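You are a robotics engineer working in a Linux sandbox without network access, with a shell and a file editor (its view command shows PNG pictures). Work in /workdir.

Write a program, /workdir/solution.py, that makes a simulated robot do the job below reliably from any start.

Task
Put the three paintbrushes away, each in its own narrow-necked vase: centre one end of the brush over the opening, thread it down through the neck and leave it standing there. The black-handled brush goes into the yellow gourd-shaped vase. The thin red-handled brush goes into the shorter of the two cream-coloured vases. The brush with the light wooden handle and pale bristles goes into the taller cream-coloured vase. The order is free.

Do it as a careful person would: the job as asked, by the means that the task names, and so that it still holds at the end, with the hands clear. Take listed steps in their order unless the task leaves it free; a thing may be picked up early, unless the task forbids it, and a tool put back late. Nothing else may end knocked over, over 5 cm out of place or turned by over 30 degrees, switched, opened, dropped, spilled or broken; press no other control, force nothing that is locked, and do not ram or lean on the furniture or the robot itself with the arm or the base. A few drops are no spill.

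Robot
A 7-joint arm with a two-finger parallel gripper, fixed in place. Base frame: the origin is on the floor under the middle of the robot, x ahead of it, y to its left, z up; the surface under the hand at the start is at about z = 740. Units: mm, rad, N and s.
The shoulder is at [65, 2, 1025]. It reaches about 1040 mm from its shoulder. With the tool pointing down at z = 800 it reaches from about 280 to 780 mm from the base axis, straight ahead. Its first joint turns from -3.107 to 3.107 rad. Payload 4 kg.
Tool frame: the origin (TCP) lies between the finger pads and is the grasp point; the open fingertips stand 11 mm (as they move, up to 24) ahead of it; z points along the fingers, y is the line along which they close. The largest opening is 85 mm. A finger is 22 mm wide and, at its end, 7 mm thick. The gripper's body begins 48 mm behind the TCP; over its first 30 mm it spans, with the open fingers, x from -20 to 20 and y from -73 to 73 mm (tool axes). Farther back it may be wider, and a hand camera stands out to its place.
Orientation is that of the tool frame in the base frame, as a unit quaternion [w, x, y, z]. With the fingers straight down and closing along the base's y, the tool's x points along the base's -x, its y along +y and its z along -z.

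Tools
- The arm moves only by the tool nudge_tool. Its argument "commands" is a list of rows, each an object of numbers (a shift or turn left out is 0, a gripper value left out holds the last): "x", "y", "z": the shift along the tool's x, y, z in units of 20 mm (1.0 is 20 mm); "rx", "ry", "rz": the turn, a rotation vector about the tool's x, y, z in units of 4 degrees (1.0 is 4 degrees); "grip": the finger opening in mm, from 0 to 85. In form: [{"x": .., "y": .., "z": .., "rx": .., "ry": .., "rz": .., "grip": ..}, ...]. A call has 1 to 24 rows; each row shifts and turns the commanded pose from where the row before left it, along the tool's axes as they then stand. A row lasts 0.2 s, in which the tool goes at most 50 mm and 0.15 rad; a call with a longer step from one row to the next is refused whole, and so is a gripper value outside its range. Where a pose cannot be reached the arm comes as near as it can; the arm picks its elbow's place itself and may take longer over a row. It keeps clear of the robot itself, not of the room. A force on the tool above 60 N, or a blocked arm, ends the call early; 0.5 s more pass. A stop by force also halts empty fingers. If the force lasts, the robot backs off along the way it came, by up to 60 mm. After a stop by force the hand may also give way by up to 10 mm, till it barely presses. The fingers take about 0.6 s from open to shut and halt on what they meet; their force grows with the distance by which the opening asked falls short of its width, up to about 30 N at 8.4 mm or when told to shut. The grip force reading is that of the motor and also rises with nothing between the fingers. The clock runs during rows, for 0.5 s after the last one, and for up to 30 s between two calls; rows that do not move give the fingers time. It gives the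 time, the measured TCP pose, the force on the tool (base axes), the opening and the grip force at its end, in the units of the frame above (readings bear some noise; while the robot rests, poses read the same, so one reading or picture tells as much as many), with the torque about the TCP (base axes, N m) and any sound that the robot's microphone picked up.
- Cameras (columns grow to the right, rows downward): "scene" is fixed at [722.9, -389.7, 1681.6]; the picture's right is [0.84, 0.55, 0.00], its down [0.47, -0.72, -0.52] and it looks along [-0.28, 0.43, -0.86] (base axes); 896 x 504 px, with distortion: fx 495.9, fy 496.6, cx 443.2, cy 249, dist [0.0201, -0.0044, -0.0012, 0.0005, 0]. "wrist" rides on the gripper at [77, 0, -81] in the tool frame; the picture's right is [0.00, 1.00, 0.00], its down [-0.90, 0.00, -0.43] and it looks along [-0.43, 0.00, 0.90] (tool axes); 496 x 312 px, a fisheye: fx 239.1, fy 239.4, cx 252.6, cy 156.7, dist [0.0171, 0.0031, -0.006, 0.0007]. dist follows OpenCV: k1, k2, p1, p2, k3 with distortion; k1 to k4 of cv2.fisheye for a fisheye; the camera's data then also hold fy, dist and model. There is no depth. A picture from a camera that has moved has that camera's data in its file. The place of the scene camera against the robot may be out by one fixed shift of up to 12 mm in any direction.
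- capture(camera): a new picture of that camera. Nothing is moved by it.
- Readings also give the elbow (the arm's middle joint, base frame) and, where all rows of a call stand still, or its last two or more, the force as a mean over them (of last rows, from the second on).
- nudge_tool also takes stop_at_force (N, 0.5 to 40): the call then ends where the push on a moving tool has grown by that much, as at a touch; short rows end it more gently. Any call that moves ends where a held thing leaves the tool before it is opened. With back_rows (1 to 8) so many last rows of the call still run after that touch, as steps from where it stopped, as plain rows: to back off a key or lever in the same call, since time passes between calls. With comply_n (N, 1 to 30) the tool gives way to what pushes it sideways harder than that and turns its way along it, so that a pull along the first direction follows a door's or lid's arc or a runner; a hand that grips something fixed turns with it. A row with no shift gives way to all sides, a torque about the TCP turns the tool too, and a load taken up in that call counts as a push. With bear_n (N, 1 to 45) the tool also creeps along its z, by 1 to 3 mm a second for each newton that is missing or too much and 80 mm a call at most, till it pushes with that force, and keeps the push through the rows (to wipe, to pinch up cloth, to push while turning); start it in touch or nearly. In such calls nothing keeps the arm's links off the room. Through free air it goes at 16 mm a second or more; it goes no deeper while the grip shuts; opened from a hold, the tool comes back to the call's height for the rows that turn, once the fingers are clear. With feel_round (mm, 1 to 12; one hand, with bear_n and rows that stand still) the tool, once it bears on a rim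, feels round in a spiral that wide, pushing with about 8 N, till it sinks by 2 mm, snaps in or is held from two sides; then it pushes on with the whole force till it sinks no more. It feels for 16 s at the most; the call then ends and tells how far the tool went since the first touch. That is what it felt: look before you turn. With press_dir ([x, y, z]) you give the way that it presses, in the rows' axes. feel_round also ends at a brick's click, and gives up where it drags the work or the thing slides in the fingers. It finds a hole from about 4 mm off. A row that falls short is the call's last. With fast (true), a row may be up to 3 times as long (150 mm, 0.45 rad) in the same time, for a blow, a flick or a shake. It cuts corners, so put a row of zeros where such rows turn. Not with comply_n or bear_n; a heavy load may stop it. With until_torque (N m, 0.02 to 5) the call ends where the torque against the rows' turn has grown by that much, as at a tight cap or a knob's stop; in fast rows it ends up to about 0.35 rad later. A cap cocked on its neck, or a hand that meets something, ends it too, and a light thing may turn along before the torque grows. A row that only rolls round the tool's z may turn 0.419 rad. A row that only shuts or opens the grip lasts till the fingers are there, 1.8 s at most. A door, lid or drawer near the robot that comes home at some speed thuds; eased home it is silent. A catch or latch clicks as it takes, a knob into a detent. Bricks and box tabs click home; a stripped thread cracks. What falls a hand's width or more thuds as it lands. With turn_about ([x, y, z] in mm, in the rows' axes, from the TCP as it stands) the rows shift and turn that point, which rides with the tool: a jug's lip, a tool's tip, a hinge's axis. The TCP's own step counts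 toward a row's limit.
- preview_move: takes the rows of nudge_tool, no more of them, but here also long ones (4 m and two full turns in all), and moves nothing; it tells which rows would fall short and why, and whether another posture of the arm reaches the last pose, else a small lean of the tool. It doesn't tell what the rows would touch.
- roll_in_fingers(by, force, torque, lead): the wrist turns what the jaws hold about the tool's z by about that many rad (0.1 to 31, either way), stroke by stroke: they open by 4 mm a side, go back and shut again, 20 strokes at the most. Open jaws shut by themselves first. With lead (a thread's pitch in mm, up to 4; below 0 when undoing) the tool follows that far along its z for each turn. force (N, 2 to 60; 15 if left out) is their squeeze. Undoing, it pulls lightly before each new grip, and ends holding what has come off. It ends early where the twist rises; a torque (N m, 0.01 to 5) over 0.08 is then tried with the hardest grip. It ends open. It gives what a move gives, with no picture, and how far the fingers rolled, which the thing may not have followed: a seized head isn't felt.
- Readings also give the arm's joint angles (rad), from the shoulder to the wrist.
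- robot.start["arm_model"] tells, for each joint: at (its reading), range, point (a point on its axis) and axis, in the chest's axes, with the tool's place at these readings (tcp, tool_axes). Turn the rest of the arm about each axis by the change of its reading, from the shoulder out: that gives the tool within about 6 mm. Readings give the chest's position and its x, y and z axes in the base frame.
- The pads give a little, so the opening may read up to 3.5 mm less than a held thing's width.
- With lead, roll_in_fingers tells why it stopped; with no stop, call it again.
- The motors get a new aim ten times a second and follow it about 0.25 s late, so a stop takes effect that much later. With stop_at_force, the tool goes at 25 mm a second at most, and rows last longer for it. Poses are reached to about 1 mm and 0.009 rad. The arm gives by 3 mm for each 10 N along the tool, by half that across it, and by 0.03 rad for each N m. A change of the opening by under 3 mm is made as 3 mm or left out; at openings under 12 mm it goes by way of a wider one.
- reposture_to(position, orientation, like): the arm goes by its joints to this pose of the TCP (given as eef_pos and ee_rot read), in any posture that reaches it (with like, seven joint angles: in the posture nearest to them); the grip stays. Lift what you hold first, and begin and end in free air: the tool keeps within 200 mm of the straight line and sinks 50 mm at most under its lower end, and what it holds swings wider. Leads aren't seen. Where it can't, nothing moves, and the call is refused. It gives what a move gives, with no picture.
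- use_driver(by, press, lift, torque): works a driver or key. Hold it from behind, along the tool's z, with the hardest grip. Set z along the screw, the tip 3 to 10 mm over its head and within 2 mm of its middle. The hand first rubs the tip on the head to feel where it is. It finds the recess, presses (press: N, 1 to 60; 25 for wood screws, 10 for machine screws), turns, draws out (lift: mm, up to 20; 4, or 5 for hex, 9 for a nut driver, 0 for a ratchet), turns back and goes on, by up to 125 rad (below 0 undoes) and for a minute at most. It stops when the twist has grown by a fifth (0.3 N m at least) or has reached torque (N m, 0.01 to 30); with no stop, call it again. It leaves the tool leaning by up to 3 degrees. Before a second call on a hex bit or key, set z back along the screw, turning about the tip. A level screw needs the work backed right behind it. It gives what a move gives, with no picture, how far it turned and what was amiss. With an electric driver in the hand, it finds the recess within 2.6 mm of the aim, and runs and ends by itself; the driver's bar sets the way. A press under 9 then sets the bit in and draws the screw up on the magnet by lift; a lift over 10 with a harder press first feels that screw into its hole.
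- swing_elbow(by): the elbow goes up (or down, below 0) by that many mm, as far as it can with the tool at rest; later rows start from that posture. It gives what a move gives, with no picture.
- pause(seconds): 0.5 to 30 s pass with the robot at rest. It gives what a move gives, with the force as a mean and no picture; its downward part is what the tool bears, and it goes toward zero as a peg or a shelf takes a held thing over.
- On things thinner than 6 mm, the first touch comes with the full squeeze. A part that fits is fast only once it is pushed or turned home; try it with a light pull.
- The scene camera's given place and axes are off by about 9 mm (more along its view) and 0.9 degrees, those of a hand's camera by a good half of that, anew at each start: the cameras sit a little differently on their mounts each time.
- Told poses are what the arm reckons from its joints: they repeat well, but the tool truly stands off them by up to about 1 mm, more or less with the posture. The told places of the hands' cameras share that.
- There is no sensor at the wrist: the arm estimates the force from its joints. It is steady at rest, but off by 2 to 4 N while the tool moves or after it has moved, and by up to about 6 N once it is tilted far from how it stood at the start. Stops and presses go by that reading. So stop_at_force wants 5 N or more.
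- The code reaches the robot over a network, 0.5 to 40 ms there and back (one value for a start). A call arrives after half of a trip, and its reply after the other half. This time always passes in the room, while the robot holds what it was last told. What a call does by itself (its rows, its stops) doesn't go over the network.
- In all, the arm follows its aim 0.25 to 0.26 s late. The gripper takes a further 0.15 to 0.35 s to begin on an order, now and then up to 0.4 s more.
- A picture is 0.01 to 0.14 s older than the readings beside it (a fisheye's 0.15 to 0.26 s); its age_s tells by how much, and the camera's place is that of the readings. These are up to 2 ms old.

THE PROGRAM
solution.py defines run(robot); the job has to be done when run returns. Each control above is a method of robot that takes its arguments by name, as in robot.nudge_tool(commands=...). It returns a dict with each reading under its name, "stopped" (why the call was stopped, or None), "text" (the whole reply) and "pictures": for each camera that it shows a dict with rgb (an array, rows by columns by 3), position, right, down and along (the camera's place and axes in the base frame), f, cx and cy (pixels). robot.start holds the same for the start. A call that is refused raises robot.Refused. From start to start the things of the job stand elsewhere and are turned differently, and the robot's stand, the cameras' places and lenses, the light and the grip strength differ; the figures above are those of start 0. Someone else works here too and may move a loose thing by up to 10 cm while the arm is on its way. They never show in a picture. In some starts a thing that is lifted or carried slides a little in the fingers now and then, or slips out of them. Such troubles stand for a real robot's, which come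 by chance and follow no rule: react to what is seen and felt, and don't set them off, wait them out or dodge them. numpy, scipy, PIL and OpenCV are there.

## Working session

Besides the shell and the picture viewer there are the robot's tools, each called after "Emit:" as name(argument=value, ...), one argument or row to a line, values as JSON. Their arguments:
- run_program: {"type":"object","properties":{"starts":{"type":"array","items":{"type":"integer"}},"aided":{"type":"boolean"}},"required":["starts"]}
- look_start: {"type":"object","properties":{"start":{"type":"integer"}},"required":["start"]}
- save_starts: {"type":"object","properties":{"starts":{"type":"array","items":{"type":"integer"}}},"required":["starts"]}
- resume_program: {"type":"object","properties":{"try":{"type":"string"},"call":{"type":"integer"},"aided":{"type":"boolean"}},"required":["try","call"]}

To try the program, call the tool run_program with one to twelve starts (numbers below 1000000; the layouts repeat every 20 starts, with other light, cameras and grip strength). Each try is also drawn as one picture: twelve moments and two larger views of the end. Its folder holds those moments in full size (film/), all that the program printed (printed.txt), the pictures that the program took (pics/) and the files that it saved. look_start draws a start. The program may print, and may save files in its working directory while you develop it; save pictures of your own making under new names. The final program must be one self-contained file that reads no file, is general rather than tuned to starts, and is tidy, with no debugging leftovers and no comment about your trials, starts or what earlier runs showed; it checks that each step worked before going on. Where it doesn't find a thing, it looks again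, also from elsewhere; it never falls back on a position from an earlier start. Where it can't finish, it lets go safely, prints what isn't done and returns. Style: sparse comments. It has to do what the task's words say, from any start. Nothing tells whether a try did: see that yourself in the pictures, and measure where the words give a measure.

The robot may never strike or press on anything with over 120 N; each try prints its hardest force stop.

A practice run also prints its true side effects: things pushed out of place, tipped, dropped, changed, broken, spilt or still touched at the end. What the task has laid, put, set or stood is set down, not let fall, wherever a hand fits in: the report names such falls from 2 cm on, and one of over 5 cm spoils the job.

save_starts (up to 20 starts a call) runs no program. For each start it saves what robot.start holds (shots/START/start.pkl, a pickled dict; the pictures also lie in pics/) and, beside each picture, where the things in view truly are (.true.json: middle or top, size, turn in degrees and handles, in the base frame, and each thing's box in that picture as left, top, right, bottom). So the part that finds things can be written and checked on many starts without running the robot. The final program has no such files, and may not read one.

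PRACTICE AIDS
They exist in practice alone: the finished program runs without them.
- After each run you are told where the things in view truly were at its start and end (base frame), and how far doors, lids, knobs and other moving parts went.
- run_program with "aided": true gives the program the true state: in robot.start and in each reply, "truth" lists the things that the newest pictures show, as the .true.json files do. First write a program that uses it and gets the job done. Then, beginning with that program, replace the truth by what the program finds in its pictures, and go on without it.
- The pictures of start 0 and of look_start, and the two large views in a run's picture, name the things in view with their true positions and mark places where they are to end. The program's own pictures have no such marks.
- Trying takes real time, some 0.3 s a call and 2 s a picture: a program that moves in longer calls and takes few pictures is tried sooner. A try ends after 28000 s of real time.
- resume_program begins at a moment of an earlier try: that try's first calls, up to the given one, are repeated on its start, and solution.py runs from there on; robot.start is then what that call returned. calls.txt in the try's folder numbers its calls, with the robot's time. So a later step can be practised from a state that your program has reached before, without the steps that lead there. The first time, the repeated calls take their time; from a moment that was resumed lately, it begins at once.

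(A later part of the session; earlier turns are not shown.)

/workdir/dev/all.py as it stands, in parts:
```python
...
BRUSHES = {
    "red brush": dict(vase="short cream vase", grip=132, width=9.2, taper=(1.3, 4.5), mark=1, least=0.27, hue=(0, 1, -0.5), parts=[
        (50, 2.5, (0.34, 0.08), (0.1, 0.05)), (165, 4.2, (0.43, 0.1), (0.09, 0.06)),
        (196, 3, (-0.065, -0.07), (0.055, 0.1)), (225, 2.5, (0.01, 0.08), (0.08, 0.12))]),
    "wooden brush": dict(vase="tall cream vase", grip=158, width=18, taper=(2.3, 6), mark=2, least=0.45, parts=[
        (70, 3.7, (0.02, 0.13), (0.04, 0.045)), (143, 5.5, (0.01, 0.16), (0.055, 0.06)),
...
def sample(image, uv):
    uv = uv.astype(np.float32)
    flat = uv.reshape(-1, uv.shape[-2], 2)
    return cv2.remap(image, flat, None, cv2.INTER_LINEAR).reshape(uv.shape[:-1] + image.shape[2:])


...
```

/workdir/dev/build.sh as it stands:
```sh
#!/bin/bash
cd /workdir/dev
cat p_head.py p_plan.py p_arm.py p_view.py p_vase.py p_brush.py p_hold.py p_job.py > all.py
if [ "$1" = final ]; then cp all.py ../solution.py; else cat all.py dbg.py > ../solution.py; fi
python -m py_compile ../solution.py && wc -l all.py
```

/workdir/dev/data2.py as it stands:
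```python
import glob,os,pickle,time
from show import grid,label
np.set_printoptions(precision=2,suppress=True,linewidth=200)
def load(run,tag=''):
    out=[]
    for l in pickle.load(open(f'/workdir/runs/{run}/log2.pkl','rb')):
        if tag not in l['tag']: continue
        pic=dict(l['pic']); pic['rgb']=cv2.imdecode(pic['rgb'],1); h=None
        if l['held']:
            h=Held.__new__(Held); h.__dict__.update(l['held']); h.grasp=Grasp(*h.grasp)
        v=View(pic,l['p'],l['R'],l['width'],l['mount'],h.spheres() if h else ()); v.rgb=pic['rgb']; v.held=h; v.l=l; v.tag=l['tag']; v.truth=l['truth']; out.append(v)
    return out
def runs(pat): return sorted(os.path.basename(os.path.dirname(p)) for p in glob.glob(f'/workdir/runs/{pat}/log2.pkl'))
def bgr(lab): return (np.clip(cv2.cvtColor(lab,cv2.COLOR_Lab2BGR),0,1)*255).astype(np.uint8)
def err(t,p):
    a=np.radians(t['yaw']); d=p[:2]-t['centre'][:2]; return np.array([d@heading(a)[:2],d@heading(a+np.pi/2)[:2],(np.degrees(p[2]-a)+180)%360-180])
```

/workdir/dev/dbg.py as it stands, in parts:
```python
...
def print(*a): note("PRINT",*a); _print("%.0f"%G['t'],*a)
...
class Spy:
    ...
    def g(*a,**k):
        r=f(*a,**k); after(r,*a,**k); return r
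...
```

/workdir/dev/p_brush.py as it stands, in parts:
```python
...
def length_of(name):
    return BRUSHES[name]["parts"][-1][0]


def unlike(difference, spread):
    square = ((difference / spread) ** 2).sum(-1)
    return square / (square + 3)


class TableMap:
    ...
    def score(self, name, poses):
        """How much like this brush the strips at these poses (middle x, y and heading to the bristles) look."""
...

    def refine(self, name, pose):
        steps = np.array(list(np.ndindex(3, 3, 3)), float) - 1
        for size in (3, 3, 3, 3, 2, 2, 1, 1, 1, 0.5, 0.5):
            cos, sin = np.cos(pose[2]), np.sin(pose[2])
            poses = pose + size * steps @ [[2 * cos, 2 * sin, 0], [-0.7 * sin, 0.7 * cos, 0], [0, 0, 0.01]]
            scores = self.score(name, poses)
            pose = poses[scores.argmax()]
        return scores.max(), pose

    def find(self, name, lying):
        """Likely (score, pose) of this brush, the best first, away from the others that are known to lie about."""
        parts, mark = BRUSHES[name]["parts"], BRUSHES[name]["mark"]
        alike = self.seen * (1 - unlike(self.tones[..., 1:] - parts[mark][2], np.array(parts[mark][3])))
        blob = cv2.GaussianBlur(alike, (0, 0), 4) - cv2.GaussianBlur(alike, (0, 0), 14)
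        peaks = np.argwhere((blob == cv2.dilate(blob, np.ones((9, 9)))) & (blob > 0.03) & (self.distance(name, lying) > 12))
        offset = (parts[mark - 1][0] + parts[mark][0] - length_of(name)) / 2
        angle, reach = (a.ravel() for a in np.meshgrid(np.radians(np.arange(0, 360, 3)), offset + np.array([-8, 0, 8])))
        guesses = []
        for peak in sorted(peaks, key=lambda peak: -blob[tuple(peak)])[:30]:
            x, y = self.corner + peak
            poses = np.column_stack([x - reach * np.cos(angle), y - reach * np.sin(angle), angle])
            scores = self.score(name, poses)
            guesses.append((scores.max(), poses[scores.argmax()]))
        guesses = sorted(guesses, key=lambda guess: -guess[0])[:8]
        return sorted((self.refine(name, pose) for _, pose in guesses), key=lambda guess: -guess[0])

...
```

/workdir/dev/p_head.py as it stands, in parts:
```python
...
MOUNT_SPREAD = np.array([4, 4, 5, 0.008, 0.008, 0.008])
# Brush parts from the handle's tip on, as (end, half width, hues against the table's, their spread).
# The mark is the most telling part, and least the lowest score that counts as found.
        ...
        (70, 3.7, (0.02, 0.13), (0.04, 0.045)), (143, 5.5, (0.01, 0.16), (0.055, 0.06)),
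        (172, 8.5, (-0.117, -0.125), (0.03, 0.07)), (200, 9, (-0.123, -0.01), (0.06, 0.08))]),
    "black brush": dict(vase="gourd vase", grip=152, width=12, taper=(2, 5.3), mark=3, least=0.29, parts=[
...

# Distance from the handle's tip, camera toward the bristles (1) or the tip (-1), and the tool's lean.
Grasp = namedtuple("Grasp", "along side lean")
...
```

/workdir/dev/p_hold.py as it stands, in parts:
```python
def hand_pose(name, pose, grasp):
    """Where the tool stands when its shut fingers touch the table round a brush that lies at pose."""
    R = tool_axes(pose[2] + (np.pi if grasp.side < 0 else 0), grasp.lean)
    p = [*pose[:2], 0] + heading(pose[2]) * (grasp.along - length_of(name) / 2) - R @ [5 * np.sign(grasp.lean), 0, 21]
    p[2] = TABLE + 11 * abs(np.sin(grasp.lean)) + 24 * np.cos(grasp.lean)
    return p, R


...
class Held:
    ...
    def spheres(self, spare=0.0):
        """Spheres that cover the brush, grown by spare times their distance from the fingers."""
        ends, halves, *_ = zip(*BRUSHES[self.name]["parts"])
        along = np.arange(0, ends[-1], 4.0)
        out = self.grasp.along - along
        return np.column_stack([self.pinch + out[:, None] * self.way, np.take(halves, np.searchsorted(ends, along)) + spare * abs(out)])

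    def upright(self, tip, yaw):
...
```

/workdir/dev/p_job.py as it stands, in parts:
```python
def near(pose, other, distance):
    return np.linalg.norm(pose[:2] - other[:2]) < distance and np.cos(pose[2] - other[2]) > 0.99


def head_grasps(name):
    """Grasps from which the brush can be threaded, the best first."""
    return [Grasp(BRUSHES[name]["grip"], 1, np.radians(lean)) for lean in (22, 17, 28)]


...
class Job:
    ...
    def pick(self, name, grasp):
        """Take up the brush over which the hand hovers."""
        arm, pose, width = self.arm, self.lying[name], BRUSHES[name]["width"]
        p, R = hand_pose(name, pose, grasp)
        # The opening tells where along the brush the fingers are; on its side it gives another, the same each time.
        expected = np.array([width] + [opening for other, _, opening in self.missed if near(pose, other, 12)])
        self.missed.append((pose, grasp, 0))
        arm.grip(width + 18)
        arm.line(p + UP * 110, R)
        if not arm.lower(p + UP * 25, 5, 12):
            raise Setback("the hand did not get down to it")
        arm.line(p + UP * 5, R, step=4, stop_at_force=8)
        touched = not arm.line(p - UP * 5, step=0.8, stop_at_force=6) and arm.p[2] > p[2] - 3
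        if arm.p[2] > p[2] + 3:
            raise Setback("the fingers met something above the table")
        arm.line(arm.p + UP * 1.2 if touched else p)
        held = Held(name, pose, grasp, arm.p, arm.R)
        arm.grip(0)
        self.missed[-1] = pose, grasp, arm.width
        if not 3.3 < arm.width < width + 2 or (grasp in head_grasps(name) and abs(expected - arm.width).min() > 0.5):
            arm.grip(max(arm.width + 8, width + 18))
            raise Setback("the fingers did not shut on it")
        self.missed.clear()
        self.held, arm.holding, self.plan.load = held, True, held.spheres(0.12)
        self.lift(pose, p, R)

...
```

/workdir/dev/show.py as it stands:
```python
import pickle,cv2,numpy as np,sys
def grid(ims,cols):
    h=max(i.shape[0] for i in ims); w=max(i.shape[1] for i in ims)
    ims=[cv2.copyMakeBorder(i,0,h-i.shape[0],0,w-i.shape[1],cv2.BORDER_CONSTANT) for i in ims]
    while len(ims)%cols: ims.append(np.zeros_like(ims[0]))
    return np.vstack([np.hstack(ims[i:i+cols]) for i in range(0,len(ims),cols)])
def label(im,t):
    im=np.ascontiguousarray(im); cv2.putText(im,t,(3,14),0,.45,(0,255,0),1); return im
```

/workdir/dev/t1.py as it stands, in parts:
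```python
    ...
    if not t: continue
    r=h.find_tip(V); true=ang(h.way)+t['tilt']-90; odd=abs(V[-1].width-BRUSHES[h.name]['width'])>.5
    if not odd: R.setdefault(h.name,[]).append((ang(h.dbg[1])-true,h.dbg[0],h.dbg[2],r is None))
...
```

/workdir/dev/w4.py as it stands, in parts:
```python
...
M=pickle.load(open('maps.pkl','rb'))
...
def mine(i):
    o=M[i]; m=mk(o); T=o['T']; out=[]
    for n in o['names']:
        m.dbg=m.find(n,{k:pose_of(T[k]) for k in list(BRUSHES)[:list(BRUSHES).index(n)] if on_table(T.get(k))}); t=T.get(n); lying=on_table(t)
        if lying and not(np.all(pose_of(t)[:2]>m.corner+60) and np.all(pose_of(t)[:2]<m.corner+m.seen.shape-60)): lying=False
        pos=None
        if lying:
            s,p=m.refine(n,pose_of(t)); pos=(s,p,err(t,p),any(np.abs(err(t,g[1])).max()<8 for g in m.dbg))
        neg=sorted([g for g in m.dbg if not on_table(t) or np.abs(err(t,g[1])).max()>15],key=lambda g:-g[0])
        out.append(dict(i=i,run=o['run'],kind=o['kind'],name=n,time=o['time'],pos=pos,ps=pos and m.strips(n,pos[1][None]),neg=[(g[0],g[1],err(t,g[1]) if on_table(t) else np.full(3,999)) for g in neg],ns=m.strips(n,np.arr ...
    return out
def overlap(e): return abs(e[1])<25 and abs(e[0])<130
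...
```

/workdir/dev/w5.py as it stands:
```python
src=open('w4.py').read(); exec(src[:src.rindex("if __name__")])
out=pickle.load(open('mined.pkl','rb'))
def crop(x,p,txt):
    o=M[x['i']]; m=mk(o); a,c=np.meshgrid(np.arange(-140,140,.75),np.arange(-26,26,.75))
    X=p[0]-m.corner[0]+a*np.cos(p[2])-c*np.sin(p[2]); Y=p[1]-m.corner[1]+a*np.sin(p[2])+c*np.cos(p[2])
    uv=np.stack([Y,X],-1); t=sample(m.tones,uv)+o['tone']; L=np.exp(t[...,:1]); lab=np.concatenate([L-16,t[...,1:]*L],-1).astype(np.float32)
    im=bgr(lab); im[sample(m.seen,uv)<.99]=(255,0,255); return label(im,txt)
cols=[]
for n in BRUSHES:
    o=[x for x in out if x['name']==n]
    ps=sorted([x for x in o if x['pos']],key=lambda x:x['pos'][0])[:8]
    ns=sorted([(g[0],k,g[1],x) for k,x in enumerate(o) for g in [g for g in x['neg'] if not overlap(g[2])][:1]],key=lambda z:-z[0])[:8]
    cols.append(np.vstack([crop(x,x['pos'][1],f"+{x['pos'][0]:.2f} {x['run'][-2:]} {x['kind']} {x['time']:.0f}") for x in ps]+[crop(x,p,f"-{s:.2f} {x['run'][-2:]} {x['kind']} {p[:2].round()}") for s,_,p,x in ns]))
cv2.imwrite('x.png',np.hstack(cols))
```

```bash
cd /workdir/runs && sed -n '/===== black/,/end black/p' 013_start70/notes.txt | cut -c1-170 | grep -v "stop stopped" | head -24; echo; cat 013_start73/notes.txt | cut -c1-170 | grep -v "stop stopped" | head -70; head -9 013_start66/notes.txt
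```

```text
  42.4 ===== black brush
  51.2 find black brush (461, 461) 0.62 [ 1.2  0.4 -0.4] next 0.21
  53.9 hover black brush (114.0, -1, 12) [ 0.8  0.1  0.2  2.1 -0.2  0.8 -2.5]
  60.7 moved black brush [343.0, 200.0, 746.0] [366.0, 266.0, 746.0] 60.0 2
  60.7 lower True [-0.  -0.2 -0.5]
  66.7 moved black brush [367.0, 265.0, 745.0] [376.0, 261.0, 745.0] 61.0 30
  66.7 shut 9.0
  69.0 PRINT black brush: it slipped out of the fingers
  70.4 moved black brush [385.0, 232.0, 745.0] [382.0, 234.0, 746.0] 60.0 178
  76.0 find black brush (461, 461) 0.57 [-0.6 -1.2 -0.6] next 0.20
  79.5 find black brush (461, 461) 0.61 [-1.3 -0.8 -0.6] next 0.19
  89.7 find black brush (461, 461) 0.62 [-1.3 -0.5 -0.9] next 0.20
  92.6 hover black brush (72.2, 1, 0) [ 0.5  0.3 -0.1  1.9  0.   1.   0.4]
  99.4 lower True [-1.1  0.7  0.1]
 105.9 shut 10.1
 108.9 picked black brush 10.1
 121.0 lower True [-0.3  0.3  1.2]
 123.6 laid {'red brush': array([ 390.3, -123.2,    0.7]), 'wooden brush': array([324.4, 545.2,   5. ]), 'black brush': array([470. , 380. ,   2.1])}
 127.8 find black brush (461, 461) 0.55 [-0.9 -0.3  1.1] next 0.27
 130.6 hover black brush (152, 1, 22) [1.1 0.8 0.1 1.  0.3 1.5 1.1]
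 137.2 lower True [ 0.8 -1.1  0.6]
 144.0 shut 12.1
 147.0 picked black brush 12.1
 151.2 vase gourd vase [545.1  88. ] [0.1 1. ]

  32.3 vase gourd vase [619.2 100.5] [ 0.2 -0.5]
  32.3 vase short cream vase [698.4 -54.4] [-0.6 -0.4]
  32.3 vase tall cream vase [583. 231.] [ 1. -0.]
  32.3 find red brush (641, 1081) 0.76 [ 3.1  1.7 -0.9] next 0.34
  32.3 find wooden brush (641, 1081) 0.80 [ 1.9 -0.5  0. ] next 0.30
  32.3 find black brush (641, 1081) 0.55 [ 0.2 -1.   1.1] next 0.30
  32.3 mount [-1.9 -3.6  2.8 -0.2 -0.3 -0.1]
  32.3 ===== wooden brush
  40.3 find wooden brush (461, 461) 0.82 [1.  0.  0.1] next 0.24
  43.2 hover wooden brush (120.0, 1, -12) [ 0.7  0.4 -0.1  1.7  0.3  1.  -1.3]
  50.0 moved wooden brush [404.0, 276.0, 746.0] [445.0, 244.0, 746.0] -21.0 2
  50.0 lower True [ 1.3 -0.1 -0.2]
  56.6 moved wooden brush [446.0, 246.0, 745.0] [452.0, 258.0, 746.0] -21.0 14
  56.6 shut 10.0
  59.8 picked wooden brush 10.0
  71.4 lower True [0.8 0.2 0.2]
  74.2 laid {'red brush': array([ 484. , -183.8,    3.2]), 'black brush': array([402.8,  74.4,   0.7]), 'wooden brush': array([530. , -10. ,   4.7])}
  78.4 find wooden brush (461, 461) 0.43 [1.5 1.1 0. ] next 0.24
  78.4 MISFOUND wooden brush None
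  82.4 find wooden brush (461, 461) 0.46 [ 5.5 -2.1 -0.3] next 0.24
  87.0 find wooden brush (461, 461) 0.45 [ 5.5 -0.2 -1.4] next 0.27
  87.0 MISFOUND wooden brush None
 127.8 find red brush (641, 1081) 0.76 [ 3.   1.6 -1. ] next 0.34
 127.8 find wooden brush (641, 1081) 0.52 [0.5 0.1 0.3] next 0.29
 127.8 find black brush (641, 1081) 0.55 [ 0.6 -1.2  1.1] next 0.29
 132.5 find wooden brush (461, 461) 0.47 [2.  1.2 0.9] next 0.25
 136.2 hover wooden brush (158, 1, 22) [-0.4  0.6  0.1  1.4 -0.4  1.4 -0.9]
 142.8 lower True [-0.5 -0.9  0.4]
 149.5 shut 18.1
 152.6 picked wooden brush 18.1
 157.2 vase tall cream vase [582.9 230.9] [ 0.9 -0.1]
 170.6 tip 65.0 clear 1.0 angle 19.6 was 22.0 skew 0.006 true 20.0 
 174.4 lower True [-0.7  0.6 -0.1]
 175.4 mouth tall cream vase 1.49
 178.8 lower True [-0.3  0.8 -0.6]
 182.1 lower True [ 0.  -0.2 -0.1]
 184.3 vase tall cream vase [582.9 230.9] [ 0.9 -0.1]
 194.0 change tall cream vase 0.18 (array([-0.3,  0.2]), np.float64(0.6685077730497049))
 194.0 end wooden brush [-7.  7. 31.] 97
 194.0 ===== black brush
 199.6 find black brush (461, 461) 0.57 [-1.   0.2 -2.7] next 0.21
 206.1 hover black brush (152, 1, 17) [ 0.3  0.5 -0.   1.5  0.1  1.4  0.3]
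 212.8 lower True [ 0.1 -0.5 -0.4]
 218.7 shut 11.8
 219.8 PRINT black brush: it slipped out of the fingers
 228.5 find black brush (461, 461) 0.57 [-1.3  0.8  0. ] next 0.20
 236.2 find black brush (461, 461) 0.58 [-0.9  0.9  0.3] next 0.20
 242.7 find black brush (461, 461) 0.60 [-0.9  0.5  0.6] next 0.25
 251.8 hover black brush (152, 1, 17) [ 0.3  0.5 -0.1  1.5  0.1  1.4  0.2]
 258.4 lower True [ 0.3 -0.5  1. ]
 264.9 shut 11.8
 267.9 picked black brush 11.8
 270.8 vase gourd vase [619.1 100.6] [ 0.1 -0.4]
 284.7 tip 58.2 clear 1.0 angle 17.0 was 16.8 skew 0.006 true 17.8 
 288.3 lower True [-0.2 -0.2 -0.9]
 289.3 mouth gourd vase 1.45
 292.5 lower True [-0.1 -0.8 -1. ]
 295.6 lower True [-0.7 -0.5 -0.2]
 298.4 vase gourd vase [619.1 100.6] [ 0.1 -0.4]
 308.8 change gourd vase 0.52 (array([-0.1,  0.2]), np.float64(0.6752040398145095))
 308.8 end black brush [-1. -5. 25.] 94
 308.8 ===== red brush
 313.5 find red brush (461, 461) 0.73 [ 5.   1.5 -1.4] next 0.31
 322.5 hover red brush (132, 1, 22) [ 0.1  0.3  0.8  2.  -0.7  0.7 -2. ]
 329.1 lower True [0.3 1.4 0.1]
 335.4 shut 9.2
 340.4 picked red brush 9.2
 349.0 vase short cream vase [698.2 -54.1] [-0.8 -0.1]
 365.0 tip 27.6 clear 1.0 angle 22.8 was 22.1 skew 0.006 true 22.1 
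 368.6 lower True [-0.2 -0.2  0.1]
  41.1 vase gourd vase [612.6 163.1] [-0.4  0.1]
  41.1 vase short cream vase [ 473.4 -177. ] [-0.6  1. ]
  41.1 vase tall cream vase [649.7 270.7] [-0.3  0.7]
  41.1 find red brush (641, 1081) 0.47 [-2.2 -0.9 -0.1] next 0.38
  41.1 find wooden brush (641, 1081) 0.78 [ 1.  -2.3  1. ] next 0.31
  41.1 find black brush (641, 1081) 0.43 [  2.4   7.7 -10.1] next 0.31
  41.1 MISFOUND black brush [  2.4   7.7 -10.1]
  41.1 mount [ 3.4 -1.2  3.9 -0.3 -0.1  0.4]
  41.1 ===== red brush
```

```bash
cd /workdir/dev && cat > y7.py <<'E'
import glob,re,collections
D=collections.defaultdict(list)
for f in sorted(glob.glob('/workdir/runs/*/notes.txt')):
    cur=None
    for l in open(f):
        m=re.search(r'hover (\w+ brush) \(([\d.]+), (-?1), (-?\d+)\)',l)
        if m: cur=[m[1],float(m[2]),int(m[3]),int(m[4]),False]
        if cur and 'moved '+cur[0] in l: cur[4]=True
        m=re.search(r'(?:shut|picked \w+ brush) ([\d.]+)',l)
        if m and cur:
            if not cur[4]: D[cur[0],cur[1]].append(float(m[1]))
            cur=None
for k in sorted(D): print(k,sorted(D[k]) if len(D[k])<25 else collections.Counter(D[k]).most_common())
E
python y7.py; cat > y1.py <<'E'
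exec(open('all.py').read()); exec(open('data2.py').read())
A=load('013_start73')
V=[v for v in A if 76<v.l['time']<88 or 130<v.l['time']<134]
ims=[label(cv2.resize(v.rgb[...,::-1],None,fx=1.4,fy=1.4,interpolation=cv2.INTER_CUBIC),'%.0f'%v.l['time']) for v in V]
cv2.imwrite('x.png',grid(ims,2))
E
python y1.py
```

```text
('black brush', 24.7) [8.0]
('black brush', 72.2) [10.1]
('black brush', 114.0) [11.0, 11.0, 11.0, 11.0, 11.0, 11.0, 11.0, 11.1, 11.2, 11.2, 11.2, 11.2, 11.2, 11.2, 11.3, 11.6, 11.6, 11.8, 11.8, 11.8, 11.8]
('black brush', 152.0) [(12.0, 29), (12.1, 8), (11.9, 6), (12.2, 5), (7.6, 5), (7.8, 4), (12.4, 2), (7.7, 2), (11.8, 2), (12.3, 1)]
('red brush', 132.0) [(9.2, 42), (9.1, 13), (9.3, 6), (9.4, 3)]
('red brush', 135.0) [9.1, 9.1, 9.1, 9.2, 9.2, 9.2, 9.2, 9.2, 9.2, 9.2, 9.2, 9.2]
('wooden brush', 120.0) [11.1, 11.2, 11.2, 11.2, 11.2, 11.2, 11.2, 11.5, 11.5, 11.5, 11.5, 11.5, 11.6, 11.6, 11.6, 11.6, 11.7]
('wooden brush', 158.0) [(18.0, 27), (17.9, 16), (18.1, 13), (18.2, 4), (17.8, 1)]
```

View /workdir/dev/x.png

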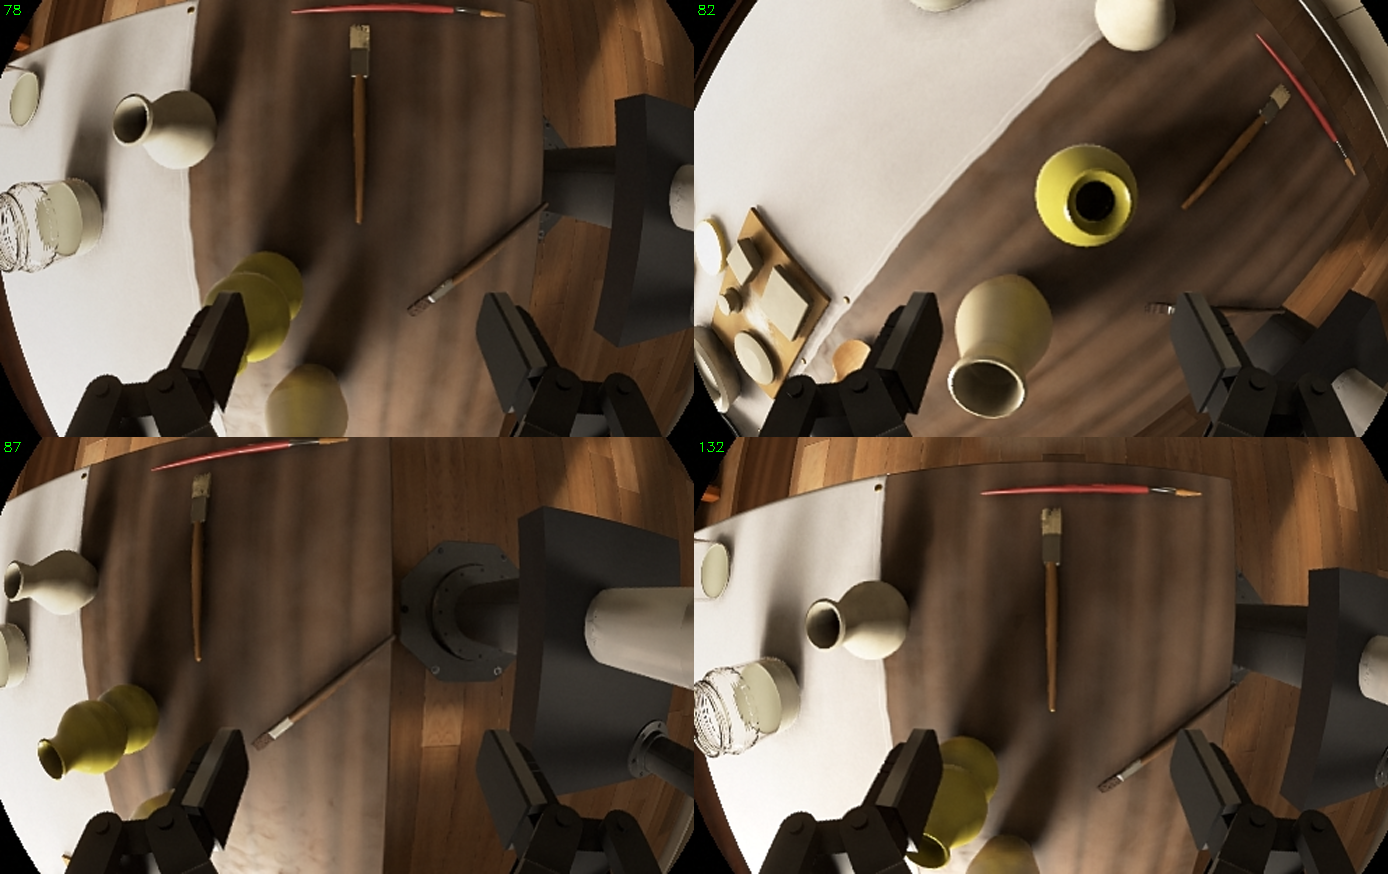

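```bash
cd /workdir/dev && python w1.py '00[5-9]*' '01*' && python w4.py && cat > y3.py <<'E'
src=open('w5.py').read(); exec(src[:src.index("cols=[]")])
for n in BRUSHES:
  o=sorted([x for x in out if x['name']==n and x['pos']],key=lambda x:x['pos'][0])
  print(n,[tuple(int(100*v) for v in p[2]) for p in BRUSHES[n]['parts']]); k=0
  for x in o:
    t=M[x['i']]['T'][n]
    tone,seen,index=x['ps']
    if seen.mean()<.9: continue
    ins=tone[0,:,1:4].mean(1); k+=1
    if k>9: break
    print(x['run'],x['kind'],'%.0f'%x['time'],t['tilt'],'%.2f'%x['pos'][0],*[ (ins[(index==k)&seen[0]].mean(0)*100).round() for k in range(index.max()+1)])
E
python y3.py 2>/dev/null
```

```text
497 90
red brush survey 71 pos [0.46 0.46 0.47 0.53 0.54 0.54] 0.74 neg [0.18 0.18 0.18 0.18 0.18] missed 0 beaten 1 err [4.   3.08 1.15]
red brush single 14 pos [0.42 0.58 0.61 0.63 0.64 0.71] 0.72 neg [0.18 0.16 0.16 0.16 0.15] missed 0 beaten 1 err [3.35 3.33 0.96]
red brush close 87 pos [0.45 0.48 0.5  0.56 0.56 0.58] 0.73 neg [0.19 0.18 0.17 0.17 0.16] missed 0 beaten 0 err [4.   2.67 1.43]
wooden brush survey 70 pos [0.52 0.6  0.63 0.63 0.63 0.65] 0.78 neg [0.52 0.52 0.43 0.42 0.39] missed 0 beaten 0 err [3.   4.36 2.01]
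wooden brush single 14 pos [0.6  0.71 0.73 0.73 0.74 0.74] 0.75 neg [0.37 0.36 0.36 0.34 0.34] missed 0 beaten 0 err [3.35 2.92 2.11]
wooden brush close 118 pos [0.29 0.44 0.45 0.47 0.48 0.49] 0.77 neg [0.43 0.41 0.4  0.39 0.38] missed 0 beaten 0 err [3.   2.1  2.01]
black brush survey 72 pos [0.35 0.39 0.4  0.41 0.42 0.42] 0.5 neg [0.38 0.37 0.35 0.35 0.34] missed 2 beaten 0 err [2.03 4.35 4.84]
black brush single 14 pos [0.41 0.44 0.47 0.47 0.48 0.53] 0.55 neg [0.3  0.29 0.27 0.27 0.24] missed 0 beaten 0 err [3.08 4.13 6.22]
black brush close 114 pos [0.08 0.22 0.23 0.23 0.27 0.28] 0.54 neg [0.34 0.31 0.31 0.31 0.31] missed 5 beaten 5 err [2.38 3.88 2.97]
red brush [(34, 8), (43, 10), (-6, -7), (1, 8)]
008_start37 survey 14 0 0.46 [-14.  13.  -2.] [-19.  31.   5.] [  8.  -8. -11.] [-7.  5. 12.]
013_start66 survey 15 0 0.47 [-20.  30.   8.] [ 4. 34.  4.] [ 39. -10. -19.] [34. -6. -8.]
013_start74 close 74 36 0.48 [19. 32.  5.] [21. 51. 14.] [-6.  2.  3.] [36. -1. 13.]
013_start66 close 80 162 0.50 [-13.  41.  12.] [17. 51. 14.] [ 37. -10. -18.] [34. -1.  3.]
012_start57 survey 4 0 0.53 [-16.  13.   0.] [-21.  33.   6.] [-10.  -7.  -7.] [-9.  5. 11.]
008_start36 survey 784 0 0.54 [ 1. 44. 16.] [-14.  49.  16.] [-31.  -8. -12.] [-78.   2.   1.]
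008_start36 survey 5 0 0.54 [-9. 40. 13.] [-8. 51. 17.] [-35.  -4.  -8.] [-44.   3.   5.]
007_start26 survey 4 0 0.55 [-25.  35.  10.] [-10.  40.   7.] [ 16.  -5. -17.] [21. -4. -7.]
010_start43 close 51 0 0.56 [15. 28.  2.] [ 3. 50. 15.] [-23.  -3.   3.] [ 8.  5. 14.]
wooden brush [(2, 13), (1, 16), (-11, -12), (-12, -1)]
013_start73 close 78 2 0.44 [-14.   8.  15.] [-29.   8.  17.] [-21.  -8.  -1.] [16. -8.  4.]
013_start73 close 87 2 0.45 [-12.   6.  13.] [-24.   8.  16.] [-19.  -8.  -0.] [ 4. -8.  5.]
013_start73 close 132 2 0.47 [ 2.  6. 13.] [-8.  8. 19.] [-16.  -8.  -1.] [19. -8.  4.]
008_start33 close 78 2 0.48 [ 8.  8. 14.] [-7.  9. 17.] [  2. -10.  -1.] [ 4. -6.  6.]
013_start68 close 79 2 0.49 [36.  3. 18.] [35.  4. 21.] [-2. -9.  0.] [ 55. -11.   1.]
013_start73 survey 101 2 0.52 [-3.  5. 11.] [-12.   7.  15.] [-18.  -8.  -2.] [14. -8.  4.]
008_start35 close 346 178 0.56 [ 8.  2. 12.] [52. -6.  8.] [52. -9. -8.] [ 70. -11.  -6.]
008_start32 close 139 2 0.56 [17.  4. 14.] [ 5.  6. 17.] [ 45. -14. -22.] [ 47. -14.  -3.]
012_start53 close 78 2 0.57 [-6.  6. 15.] [-8.  8. 20.] [  4. -10.  -5.] [ 1. -7.  7.]
black brush [(-1, -2), (1, 3), (3, 8), (-10, -13), (0, -4)]
008_start36 close 360 178 0.23 [-27.  -3.   4.] [-48. -13.  24.] [-28. -10.  19.] [ 23. -10. -15.] [-7.  3.  2.]
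008_start36 close 379 178 0.23 [-32.   4.   6.] [-69. -11.   5.] [-60.   0.   3.] [ 6. -9. -2.] [-5.  4.  3.]
008_start36 close 436 178 0.27 [ 1. -3. -5.] [-92. -11.  -7.] [-82.  -2.  -8.] [ 10. -11. -11.] [-20.   5.   3.]
008_start36 close 453 178 0.28 [-25.   2.   3.] [-91. -11.  -6.] [-79.  -1.  -5.] [ 13. -11. -12.] [-8.  4.  2.]
008_start38 survey 14 2 0.35 [-3. -5. -8.] [ 5. -4. -6.] [ 7. -2. -2.] [ 21. -11. -17.] [-35.   1.  -3.]
008_start36 close 113 2 0.37 [-66. -10.   6.] [-64.   5.   3.] [20.  7. 19.] [-26.  -9.  -7.] [ 6.  2. -1.]
012_start52 survey 4 2 0.39 [-4. -2. -6.] [ 9. -3. -5.] [20. -1. -1.] [ 15. -11. -17.] [-12.  -0.  -5.]
013_start65 close 144 2 0.40 [-43.   0.  -0.] [-35.   2.   7.] [-24.   4.  13.] [-7. -8. -4.] [-35.   0.  -3.]
007_start26 survey 4 2 0.40 [-28.  -1.  -4.] [-47.   2.   1.] [-35.   2.   3.] [ -3.  -8. -12.] [-41.  -0.  -4.]
```

```bash
cd /workdir/dev && python - <<'E'
s=open('p_head.py').read()
s=s.replace("""(200, 9, (-0.123, -0.01), (0.06, 0.08))]),""","""(200, 9, (-0.123, -0.01), (0.06, 0.08))],
        glow=[(0.05, 0.02), (0.07, 0.02), (0.03, 0.11), (0.04, 0.05)]),""")
open('p_head.py','w').write(s)
E
./build.sh && python w4.py | grep wooden && python w5.py
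```

```text
1094 all.py
wooden brush survey 70 pos [0.6  0.63 0.63 0.63 0.67 0.68] 0.8 neg [0.56 0.55 0.53 0.5  0.49] missed 0 beaten 0 err [3.   4.36 2.16]
wooden brush single 14 pos [0.6  0.71 0.73 0.73 0.74 0.74] 0.75 neg [0.45 0.37 0.36 0.36 0.35] missed 0 beaten 0 err [3.35 2.92 2.11]
wooden brush close 118 pos [0.4  0.5  0.53 0.54 0.56 0.57] 0.81 neg [0.59 0.52 0.52 0.52 0.5 ] missed 0 beaten 0 err [2.17 2.15 2.01]
```

View /workdir/dev/x.png

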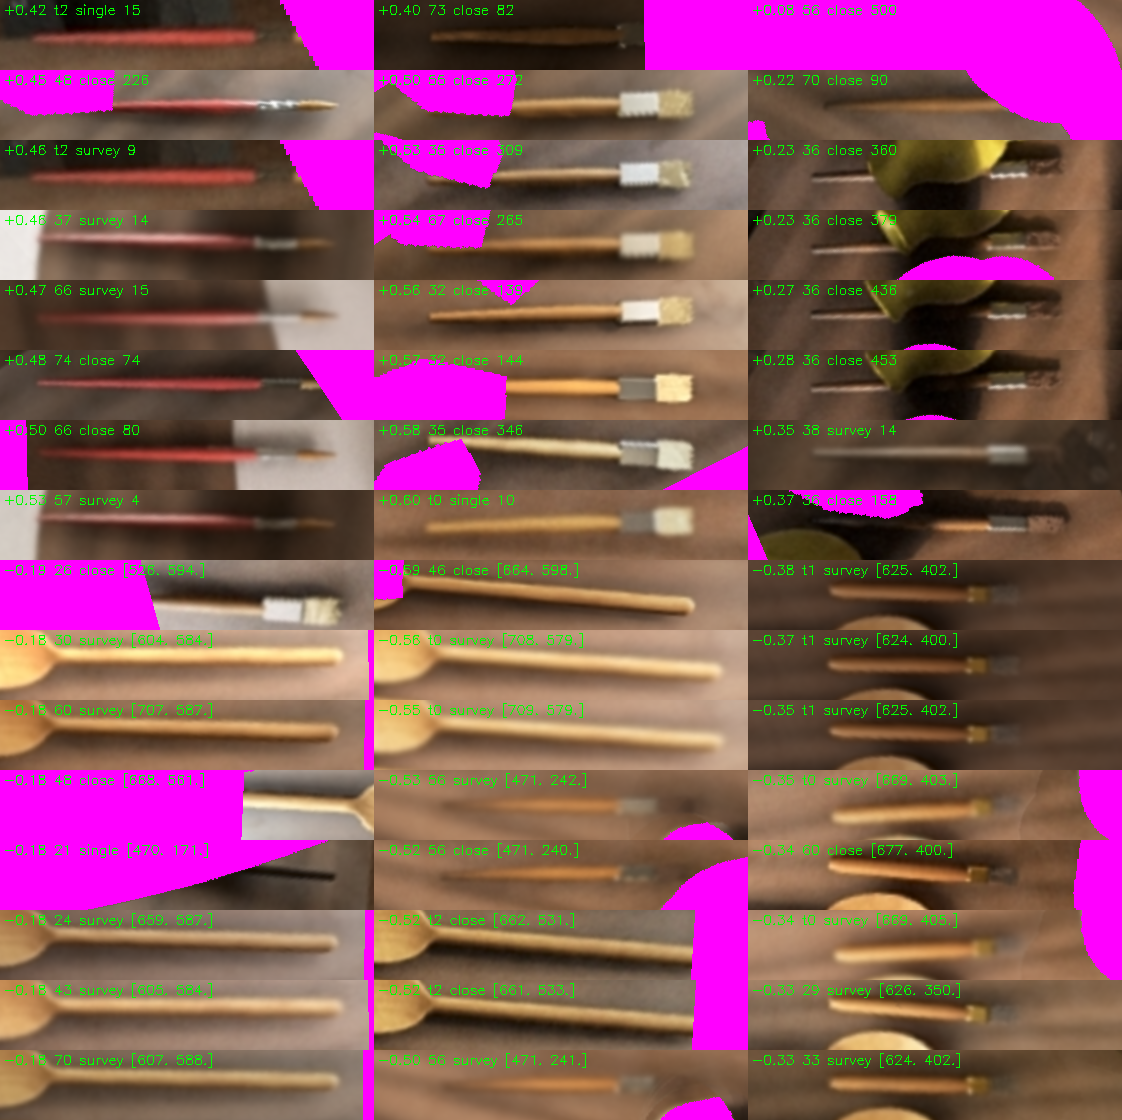

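```bash
cd /workdir/dev && cat > y8.py <<'E'
src=open('w5.py').read(); exec(src[:src.index("cols=[]")])
n='wooden brush'; o=[x for x in out if x['name']==n]
class Fake(TableMap):
    def __init__(s,st): s.st=st
    def strips(s,n,p): return s.st
def ev(glow,spread=None):
    BRUSHES[n]['glow']=glow
    ps=np.sort([Fake(x['ps']).score(n,None)[0] for x in o if x['pos'] and x['ps'][1].mean()>.85])
    sp=[];bl=[]
    for x in o:
        if x['ns'] is None: continue
        s=Fake(x['ns']).score(n,None)
        sp.append(max([v for v,g in zip(s,x['neg']) if not overlap(g[2]) and g[1][0]>590 and g[1][1]>450],default=0))
        bl.append(max([v for v,g in zip(s,x['neg']) if not overlap(g[2]) and not(g[1][0]>590 and g[1][1]>450)],default=0))
    print(glow,'pos',ps[:6],'spoon',-np.sort(-np.array(sp))[:4],'other',-np.sort(-np.array(bl))[:4])
ev([(0,0)]*4)
ev([(0.05, 0.02), (0.07, 0.02), (0.03, 0.11), (0.04, 0.05)])
ev([(0.05, 0.02), (0.07, 0.02), (0.0, 0.0), (0.04, 0.05)])
ev([(0.05, 0.02), (0.07, 0.02), (0.02, 0.05), (0.04, 0.05)])
ev([(0.06, 0.02), (0.09, 0.02), (0.03, 0.08), (0.03, 0.05)])
ev([(0.06, 0.02), (0.09, 0.02), (0.02, 0.08), (0.0, 0.05)])
ev([(0.08, 0.02), (0.11, 0.03), (0.02, 0.11), (0.02, 0.05)])
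E
python y8.py
```

```text
[(0, 0), (0, 0), (0, 0), (0, 0)] pos [0.42 0.43 0.46 0.46 0.47 0.51] spoon [0.5  0.5  0.39 0.38] other [0.43 0.43 0.41 0.41]
[(0.05, 0.02), (0.07, 0.02), (0.03, 0.11), (0.04, 0.05)] pos [0.56 0.6  0.6  0.63 0.63 0.63] spoon [0.59 0.56 0.55 0.52] other [0.53 0.52 0.5  0.45]
[(0.05, 0.02), (0.07, 0.02), (0.0, 0.0), (0.04, 0.05)] pos [0.5  0.53 0.56 0.57 0.58 0.58] spoon [0.5  0.5  0.39 0.38] other [0.48 0.43 0.42 0.41]
[(0.05, 0.02), (0.07, 0.02), (0.02, 0.05), (0.04, 0.05)] pos [0.56 0.6  0.6  0.63 0.63 0.63] spoon [0.5  0.5  0.46 0.42] other [0.55 0.52 0.5  0.45]
[(0.06, 0.02), (0.09, 0.02), (0.03, 0.08), (0.03, 0.05)] pos [0.56 0.6  0.6  0.63 0.63 0.63] spoon [0.52 0.52 0.51 0.47] other [0.53 0.53 0.51 0.45]
[(0.06, 0.02), (0.09, 0.02), (0.02, 0.08), (0.0, 0.05)] pos [0.56 0.6  0.6  0.63 0.63 0.63] spoon [0.52 0.51 0.48 0.44] other [0.51 0.48 0.46 0.43]
[(0.08, 0.02), (0.11, 0.03), (0.02, 0.11), (0.02, 0.05)] pos [0.56 0.6  0.6  0.62 0.63 0.63] spoon [0.52 0.51 0.5  0.45] other [0.51 0.47 0.47 0.43]
```

```bash
cd /workdir/dev && python - <<'E'
def sub(f,a,b):
    s=open(f).read(); assert s.count(a)==1,(f,a,s.count(a)); open(f,'w').write(s.replace(a,b))
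s=open('p_head.py').read()
a=s.index("# Brush parts from"); b=s.index("# Distance from the handle's tip")
s=s[:a]+'''
# A stretch of a brush: where it ends (from the handle's tip), its half width, its two hues against the table's,
# how they shift in warmer light, and their spread.
Part = namedtuple("Part", "end half hues warmer spread")
# grip: where to hold it for threading; openings: the fingers' opening by place along it; taper: the handle's half
# width at 0 and 120 mm; mark: its most telling part; least: the lowest score that counts as found.
BRUSHES = {
    "red brush": dict(
        vase="short cream vase", grip=132, openings={0: 4, 56: 7.5, 100: 8.7, 132: 9.2, 160: 8.7, 180: 6.5},
        taper=(1.3, 4.5), mark=1, least=0.27, hue=(0, 1, -0.5), parts=[
            Part(50, 2.5, (0.34, 0.08), (0.08, 0.06), (0.1, 0.05)),
            Part(165, 4.2, (0.43, 0.1), (0.08, 0.06), (0.09, 0.06)),
            Part(196, 3, (-0.065, -0.07), (0.05, 0.08), (0.055, 0.1)),
            Part(225, 2.5, (0.01, 0.08), (0.03, 0.05), (0.08, 0.12))]),
    "wooden brush": dict(
        vase="tall cream vase", grip=158, openings={0: 7, 70: 10, 120: 11.4, 130: 11.4, 134: 18},
        taper=(2.3, 6), mark=2, least=0.45, parts=[
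            Part(70, 3.7, (0.02, 0.13), (0.06, 0.02), (0.04, 0.045)),
            Part(143, 5.5, (0.01, 0.16), (0.09, 0.02), (0.055, 0.06)),
            Part(172, 8.5, (-0.117, -0.125), (0.02, 0.08), (0.03, 0.07)),
            Part(200, 9, (-0.123, -0.01), (0, 0.05), (0.06, 0.08))]),
    "black brush": dict(
        vase="gourd vase", grip=152, openings={0: 7, 25: 8, 72: 10.1, 114: 11.4, 130: 12},
        taper=(2, 5.3), mark=3, least=0.29, parts=[
            Part(60, 3, (-0.01, -0.02), (0.07, 0.13), (0.022, 0.04)),
            Part(100, 4.5, (0.01, 0.03), (0.07, 0.16), (0.028, 0.055)),
            Part(134, 5, (0.035, 0.08), (0.04, 0.11), (0.035, 0.07)),
            Part(163, 5, (-0.105, -0.13), (0.01, 0.06), (0.025, 0.05)),
            Part(190, 5, (0, -0.044), (0.025, 0.04), (0.023, 0.028))]),
}

'''+s[b:]
open('p_head.py','w').write(s)
sub('p_brush.py','''    return BRUSHES[name]["parts"][-1][0]
''','''    return BRUSHES[name]["parts"][-1].end


def parts_at(name, along):
    """The numbers of the parts at these distances from the handle's tip, and their figures as arrays."""
    parts = BRUSHES[name]["parts"]
    index = np.searchsorted([part.end for part in parts], along)
    return index, Part(*(np.float32(figures)[index] for figures in zip(*parts)))
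''')
s=open('p_brush.py').read()
a=s.index("    def strips("); b=s.index("    def refine(")
s=s[:a]+'''    def strips(self, poses, along, half):
        """Tones at five points across strips of these half widths (the outer two beside them), and whether seen."""
        across = np.column_stack([-half - 3.5, -0.5 * half, 0 * half, 0.5 * half, half + 3.5])
        cos, sin = np.cos(poses[:, 2, None, None]), np.sin(poses[:, 2, None, None])
        x = poses[:, 0, None, None] - self.corner[0] + along[:, None] * cos - across * sin
        y = poses[:, 1, None, None] - self.corner[1] + along[:, None] * sin + across * cos
        uv = np.stack([y, x], -1).reshape(len(poses), -1, 2)
        return sample(self.tones, uv).reshape(x.shape + (3,)), sample(self.seen, uv).reshape(x.shape).min(2) > 0.99

    def score(self, name, poses):
        """How much like this brush the table looks at these poses (middle x, y and heading to the bristles)."""
        along = np.arange(2, length_of(name), 4.0)
        index, part = parts_at(name, along)
        tone, seen = self.strips(poses, along - length_of(name) / 2, part.half)
        inside = tone[:, :, 1:4].mean(2)
        hues = part.hues + np.float32([0, 0.5, 1])[:, None, None, None] * part.warmer
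        fit = (1 + (((inside[..., 1:] - hues) / part.spread) ** 2).sum(-1) / 9) ** -3
        # A mere edge has the inside somewhere between its two flanks; a brush stands out from both.
        left, right = ((tone[:, :, k] - inside) / np.float32([0.18, 0.015, 0.03]) for k in (0, 4))
        share = np.clip((left * (left - right)).sum(2) / (((left - right) ** 2).sum(2) + 1e-6), 0, 1)
        ridge = unlike(left + share[..., None] * (right - left), 1)
        weight = np.where(index == BRUSHES[name]["mark"], 2.3, 1) / np.bincount(index)[index]
        return np.exp(np.log(np.where(seen, fit * (0.1 + 0.9 * ridge) + 0.05, 0.08)) @ weight / weight.sum()).max(0)

'''+s[b:]
open('p_brush.py','w').write(s)
sub('p_brush.py',"parts[mark][2], np.array(parts[mark][3])))","parts[mark].hues, np.array(parts[mark].spread)))")
sub('p_brush.py',"(parts[mark - 1][0] + parts[mark][0] - length_of(name))","(parts[mark - 1].end + parts[mark].end - length_of(name))")
sub('p_hold.py','''        ends, halves, *_ = zip(*BRUSHES[self.name]["parts"])
        along = np.arange(0, ends[-1], 4.0)
        out = self.grasp.along - along
        return np.column_stack([self.pinch + out[:, None] * self.way, np.take(halves, np.searchsorted(ends, along)) + spare * abs(out)])
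''','''        along = np.arange(0, length_of(self.name), 4.0)
        out, half = self.grasp.along - along, parts_at(self.name, along)[1].half
        return np.column_stack([self.pinch + out[:, None] * self.way, half + spare * abs(out)])
''')
sub('p_job.py','''        arm, pose, width = self.arm, self.lying[name], BRUSHES[name]["width"]
        p, R = hand_pose(name, pose, grasp)
        # The opening tells where along the brush the fingers are; on its side it gives another, the same each time.
        expected = np.array([width] + [opening for other, _, opening in self.missed if near(pose, other, 12)])
''','''        arm, pose = self.arm, self.lying[name]
        p, R = hand_pose(name, pose, grasp)
        places, openings = zip(*BRUSHES[name]["openings"].items())
        width = max(openings)
        # The opening tells where along the brush the fingers are; on its side it gives another, the same each time.
        expected = [np.interp(grasp.along, places, openings)] + [opening for other, _, opening in self.missed if near(pose, other, 12)]
''')
sub('p_job.py','''or (grasp in head_grasps(name) and abs(expected - arm.width).min() > 0.5):''','''or abs(np.array(expected) - arm.width).min() > 0.5:''')
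sub('w4.py',"ps=pos and m.strips(n,pos[1][None]),","")
sub('w4.py',",ns=m.strips(n,np.array([g[1] for g in neg])) if neg else None","")
s=open('t1.py').read().replace("BRUSHES[h.name]['width']","max(BRUSHES[h.name]['openings'].values())"); open('t1.py','w').write(s)
E
./build.sh && python w4.py
```

```text
1111 all.py
red brush survey 71 pos [0.46 0.47 0.48 0.53 0.55 0.6 ] 0.76 neg [0.18 0.18 0.18 0.18 0.18] missed 0 beaten 1 err [3.99 3.08 1.15]
red brush single 14 pos [0.42 0.58 0.61 0.63 0.64 0.71] 0.72 neg [0.18 0.16 0.16 0.15 0.14] missed 0 beaten 1 err [3.35 3.33 0.96]
red brush close 87 pos [0.45 0.56 0.56 0.57 0.58 0.58] 0.76 neg [0.19 0.19 0.18 0.18 0.17] missed 0 beaten 0 err [4.01 2.67 1.43]
wooden brush survey 70 pos [0.6  0.63 0.63 0.63 0.65 0.68] 0.8 neg [0.52 0.52 0.51 0.46 0.44] missed 0 beaten 0 err [3.   4.36 2.16]
wooden brush single 14 pos [0.6  0.71 0.73 0.73 0.74 0.74] 0.75 neg [0.39 0.37 0.36 0.34 0.34] missed 0 beaten 0 err [3.35 2.92 2.11]
wooden brush close 118 pos [0.4  0.5  0.53 0.54 0.56 0.56] 0.8 neg [0.49 0.48 0.45 0.43 0.43] missed 0 beaten 0 err [2.02 2.36 2.01]
black brush survey 72 pos [0.35 0.39 0.4  0.41 0.42 0.42] 0.5 neg [0.38 0.37 0.35 0.35 0.34] missed 2 beaten 0 err [2.03 4.35 4.84]
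black brush single 14 pos [0.41 0.44 0.47 0.47 0.48 0.53] 0.55 neg [0.3  0.29 0.27 0.27 0.24] missed 0 beaten 0 err [3.08 4.13 6.22]
black brush close 114 pos [0.08 0.22 0.23 0.23 0.27 0.28] 0.54 neg [0.34 0.31 0.31 0.31 0.31] missed 5 beaten 5 err [2.38 3.88 2.97]
```

```bash
cd /workdir/runs && ls 013_start74; sed -n 30,48p 013_start74/calls.txt | cut -c1-260; grep -h "moved .*vase" */notes.txt | cut -c1-160 | head -20; cat /workdir/shots/3/*wrist*.true.json 2>/dev/null | head -c 600; ls /workdir/shots/3 /workdir/shots/3/pics
```

```text
calls.txt
film
film.png
log2.pkl
notes.txt
pics
printed.txt
solution.py
30 44.7 s nudge_tool
31 46.0 s nudge_tool
32 49.9 s nudge_tool
33 51.6 s nudge_tool
34 54.5 s nudge_tool
35 55.2 s nudge_tool
36 56.5 s nudge_tool
37 57.6 s nudge_tool
38 58.4 s nudge_tool
39 59.3 s nudge_tool
40 61.2 s nudge_tool
41 64.8 s reposture_to
42 65.9 s nudge_tool
43 67.4 s nudge_tool
44 69.1 s reposture_to
45 70.1 s pause
46 70.2 s capture
47 73.0 s reposture_to
48 74.0 s pause
 443.1 moved short cream vase [642.0, -209.0, 797.0] [636.0, -204.0, 800.0] 119.0 7
 444.2 moved short cream vase [636.0, -204.0, 800.0] [642.0, -209.0, 797.0] 119.0 0
 470.7 moved short cream vase [642.0, -209.0, 797.0] [645.0, -209.0, 799.0] 117.0 3
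 471.4 moved short cream vase [645.0, -209.0, 799.0] [642.0, -209.0, 797.0] 116.0 0
 475.7 moved short cream vase [642.0, -209.0, 797.0] [643.0, -212.0, 798.0] 116.0 3
  73.8 moved short cream vase [614.0, -178.0, 798.0] [615.0, -192.0, 797.0] 131.0 0
 141.7 moved short cream vase [388.0, -152.0, 797.0] [386.0, -158.0, 797.0] 89.0 0
 144.0 moved short cream vase [386.0, -158.0, 797.0] [384.0, -165.0, 797.0] 90.0 0
 157.9 moved tall cream vase [707.0, 274.0, 815.0] [792.0, 236.0, 815.0] -144.0 0
  96.8 moved gourd vase [494.0, -68.0, 815.0] [484.0, -27.0, 814.0] 60.0 31
  97.7 moved gourd vase [484.0, -27.0, 814.0] [435.0, 15.0, 776.0] 23.0 92
  97.7 moved tall cream vase [488.0, 129.0, 815.0] [488.0, 134.0, 815.0] 7.0 0
  99.0 moved gourd vase [435.0, 15.0, 776.0] [414.0, 6.0, 776.0] 23.0 92
 351.6 moved gourd vase [414.0, 6.0, 776.0] [429.0, 12.0, 776.0] 23.0 92
 352.9 moved gourd vase [429.0, 12.0, 776.0] [456.0, 24.0, 776.0] 23.0 92
 423.9 moved gourd vase [456.0, 24.0, 776.0] [452.0, 22.0, 776.0] 23.0 92
 425.6 moved gourd vase [452.0, 22.0, 776.0] [449.0, 21.0, 775.0] 23.0 92
 466.7 moved gourd vase [449.0, 20.0, 775.0] [450.0, 15.0, 780.0] 25.0 85
 468.9 moved gourd vase [450.0, 15.0, 780.0] [422.0, 6.0, 776.0] 27.0 92
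 940.6 moved short cream vase [625.0, 45.0, 797.0] [624.0, 41.0, 799.0] 153.0 4
/workdir/shots/3:
pics
start.pkl

/workdir/shots/3/pics:
000_scene.json
000_scene.png
000_scene.true.json
000_wrist.json
000_wrist.png
000_wrist.true.json
```

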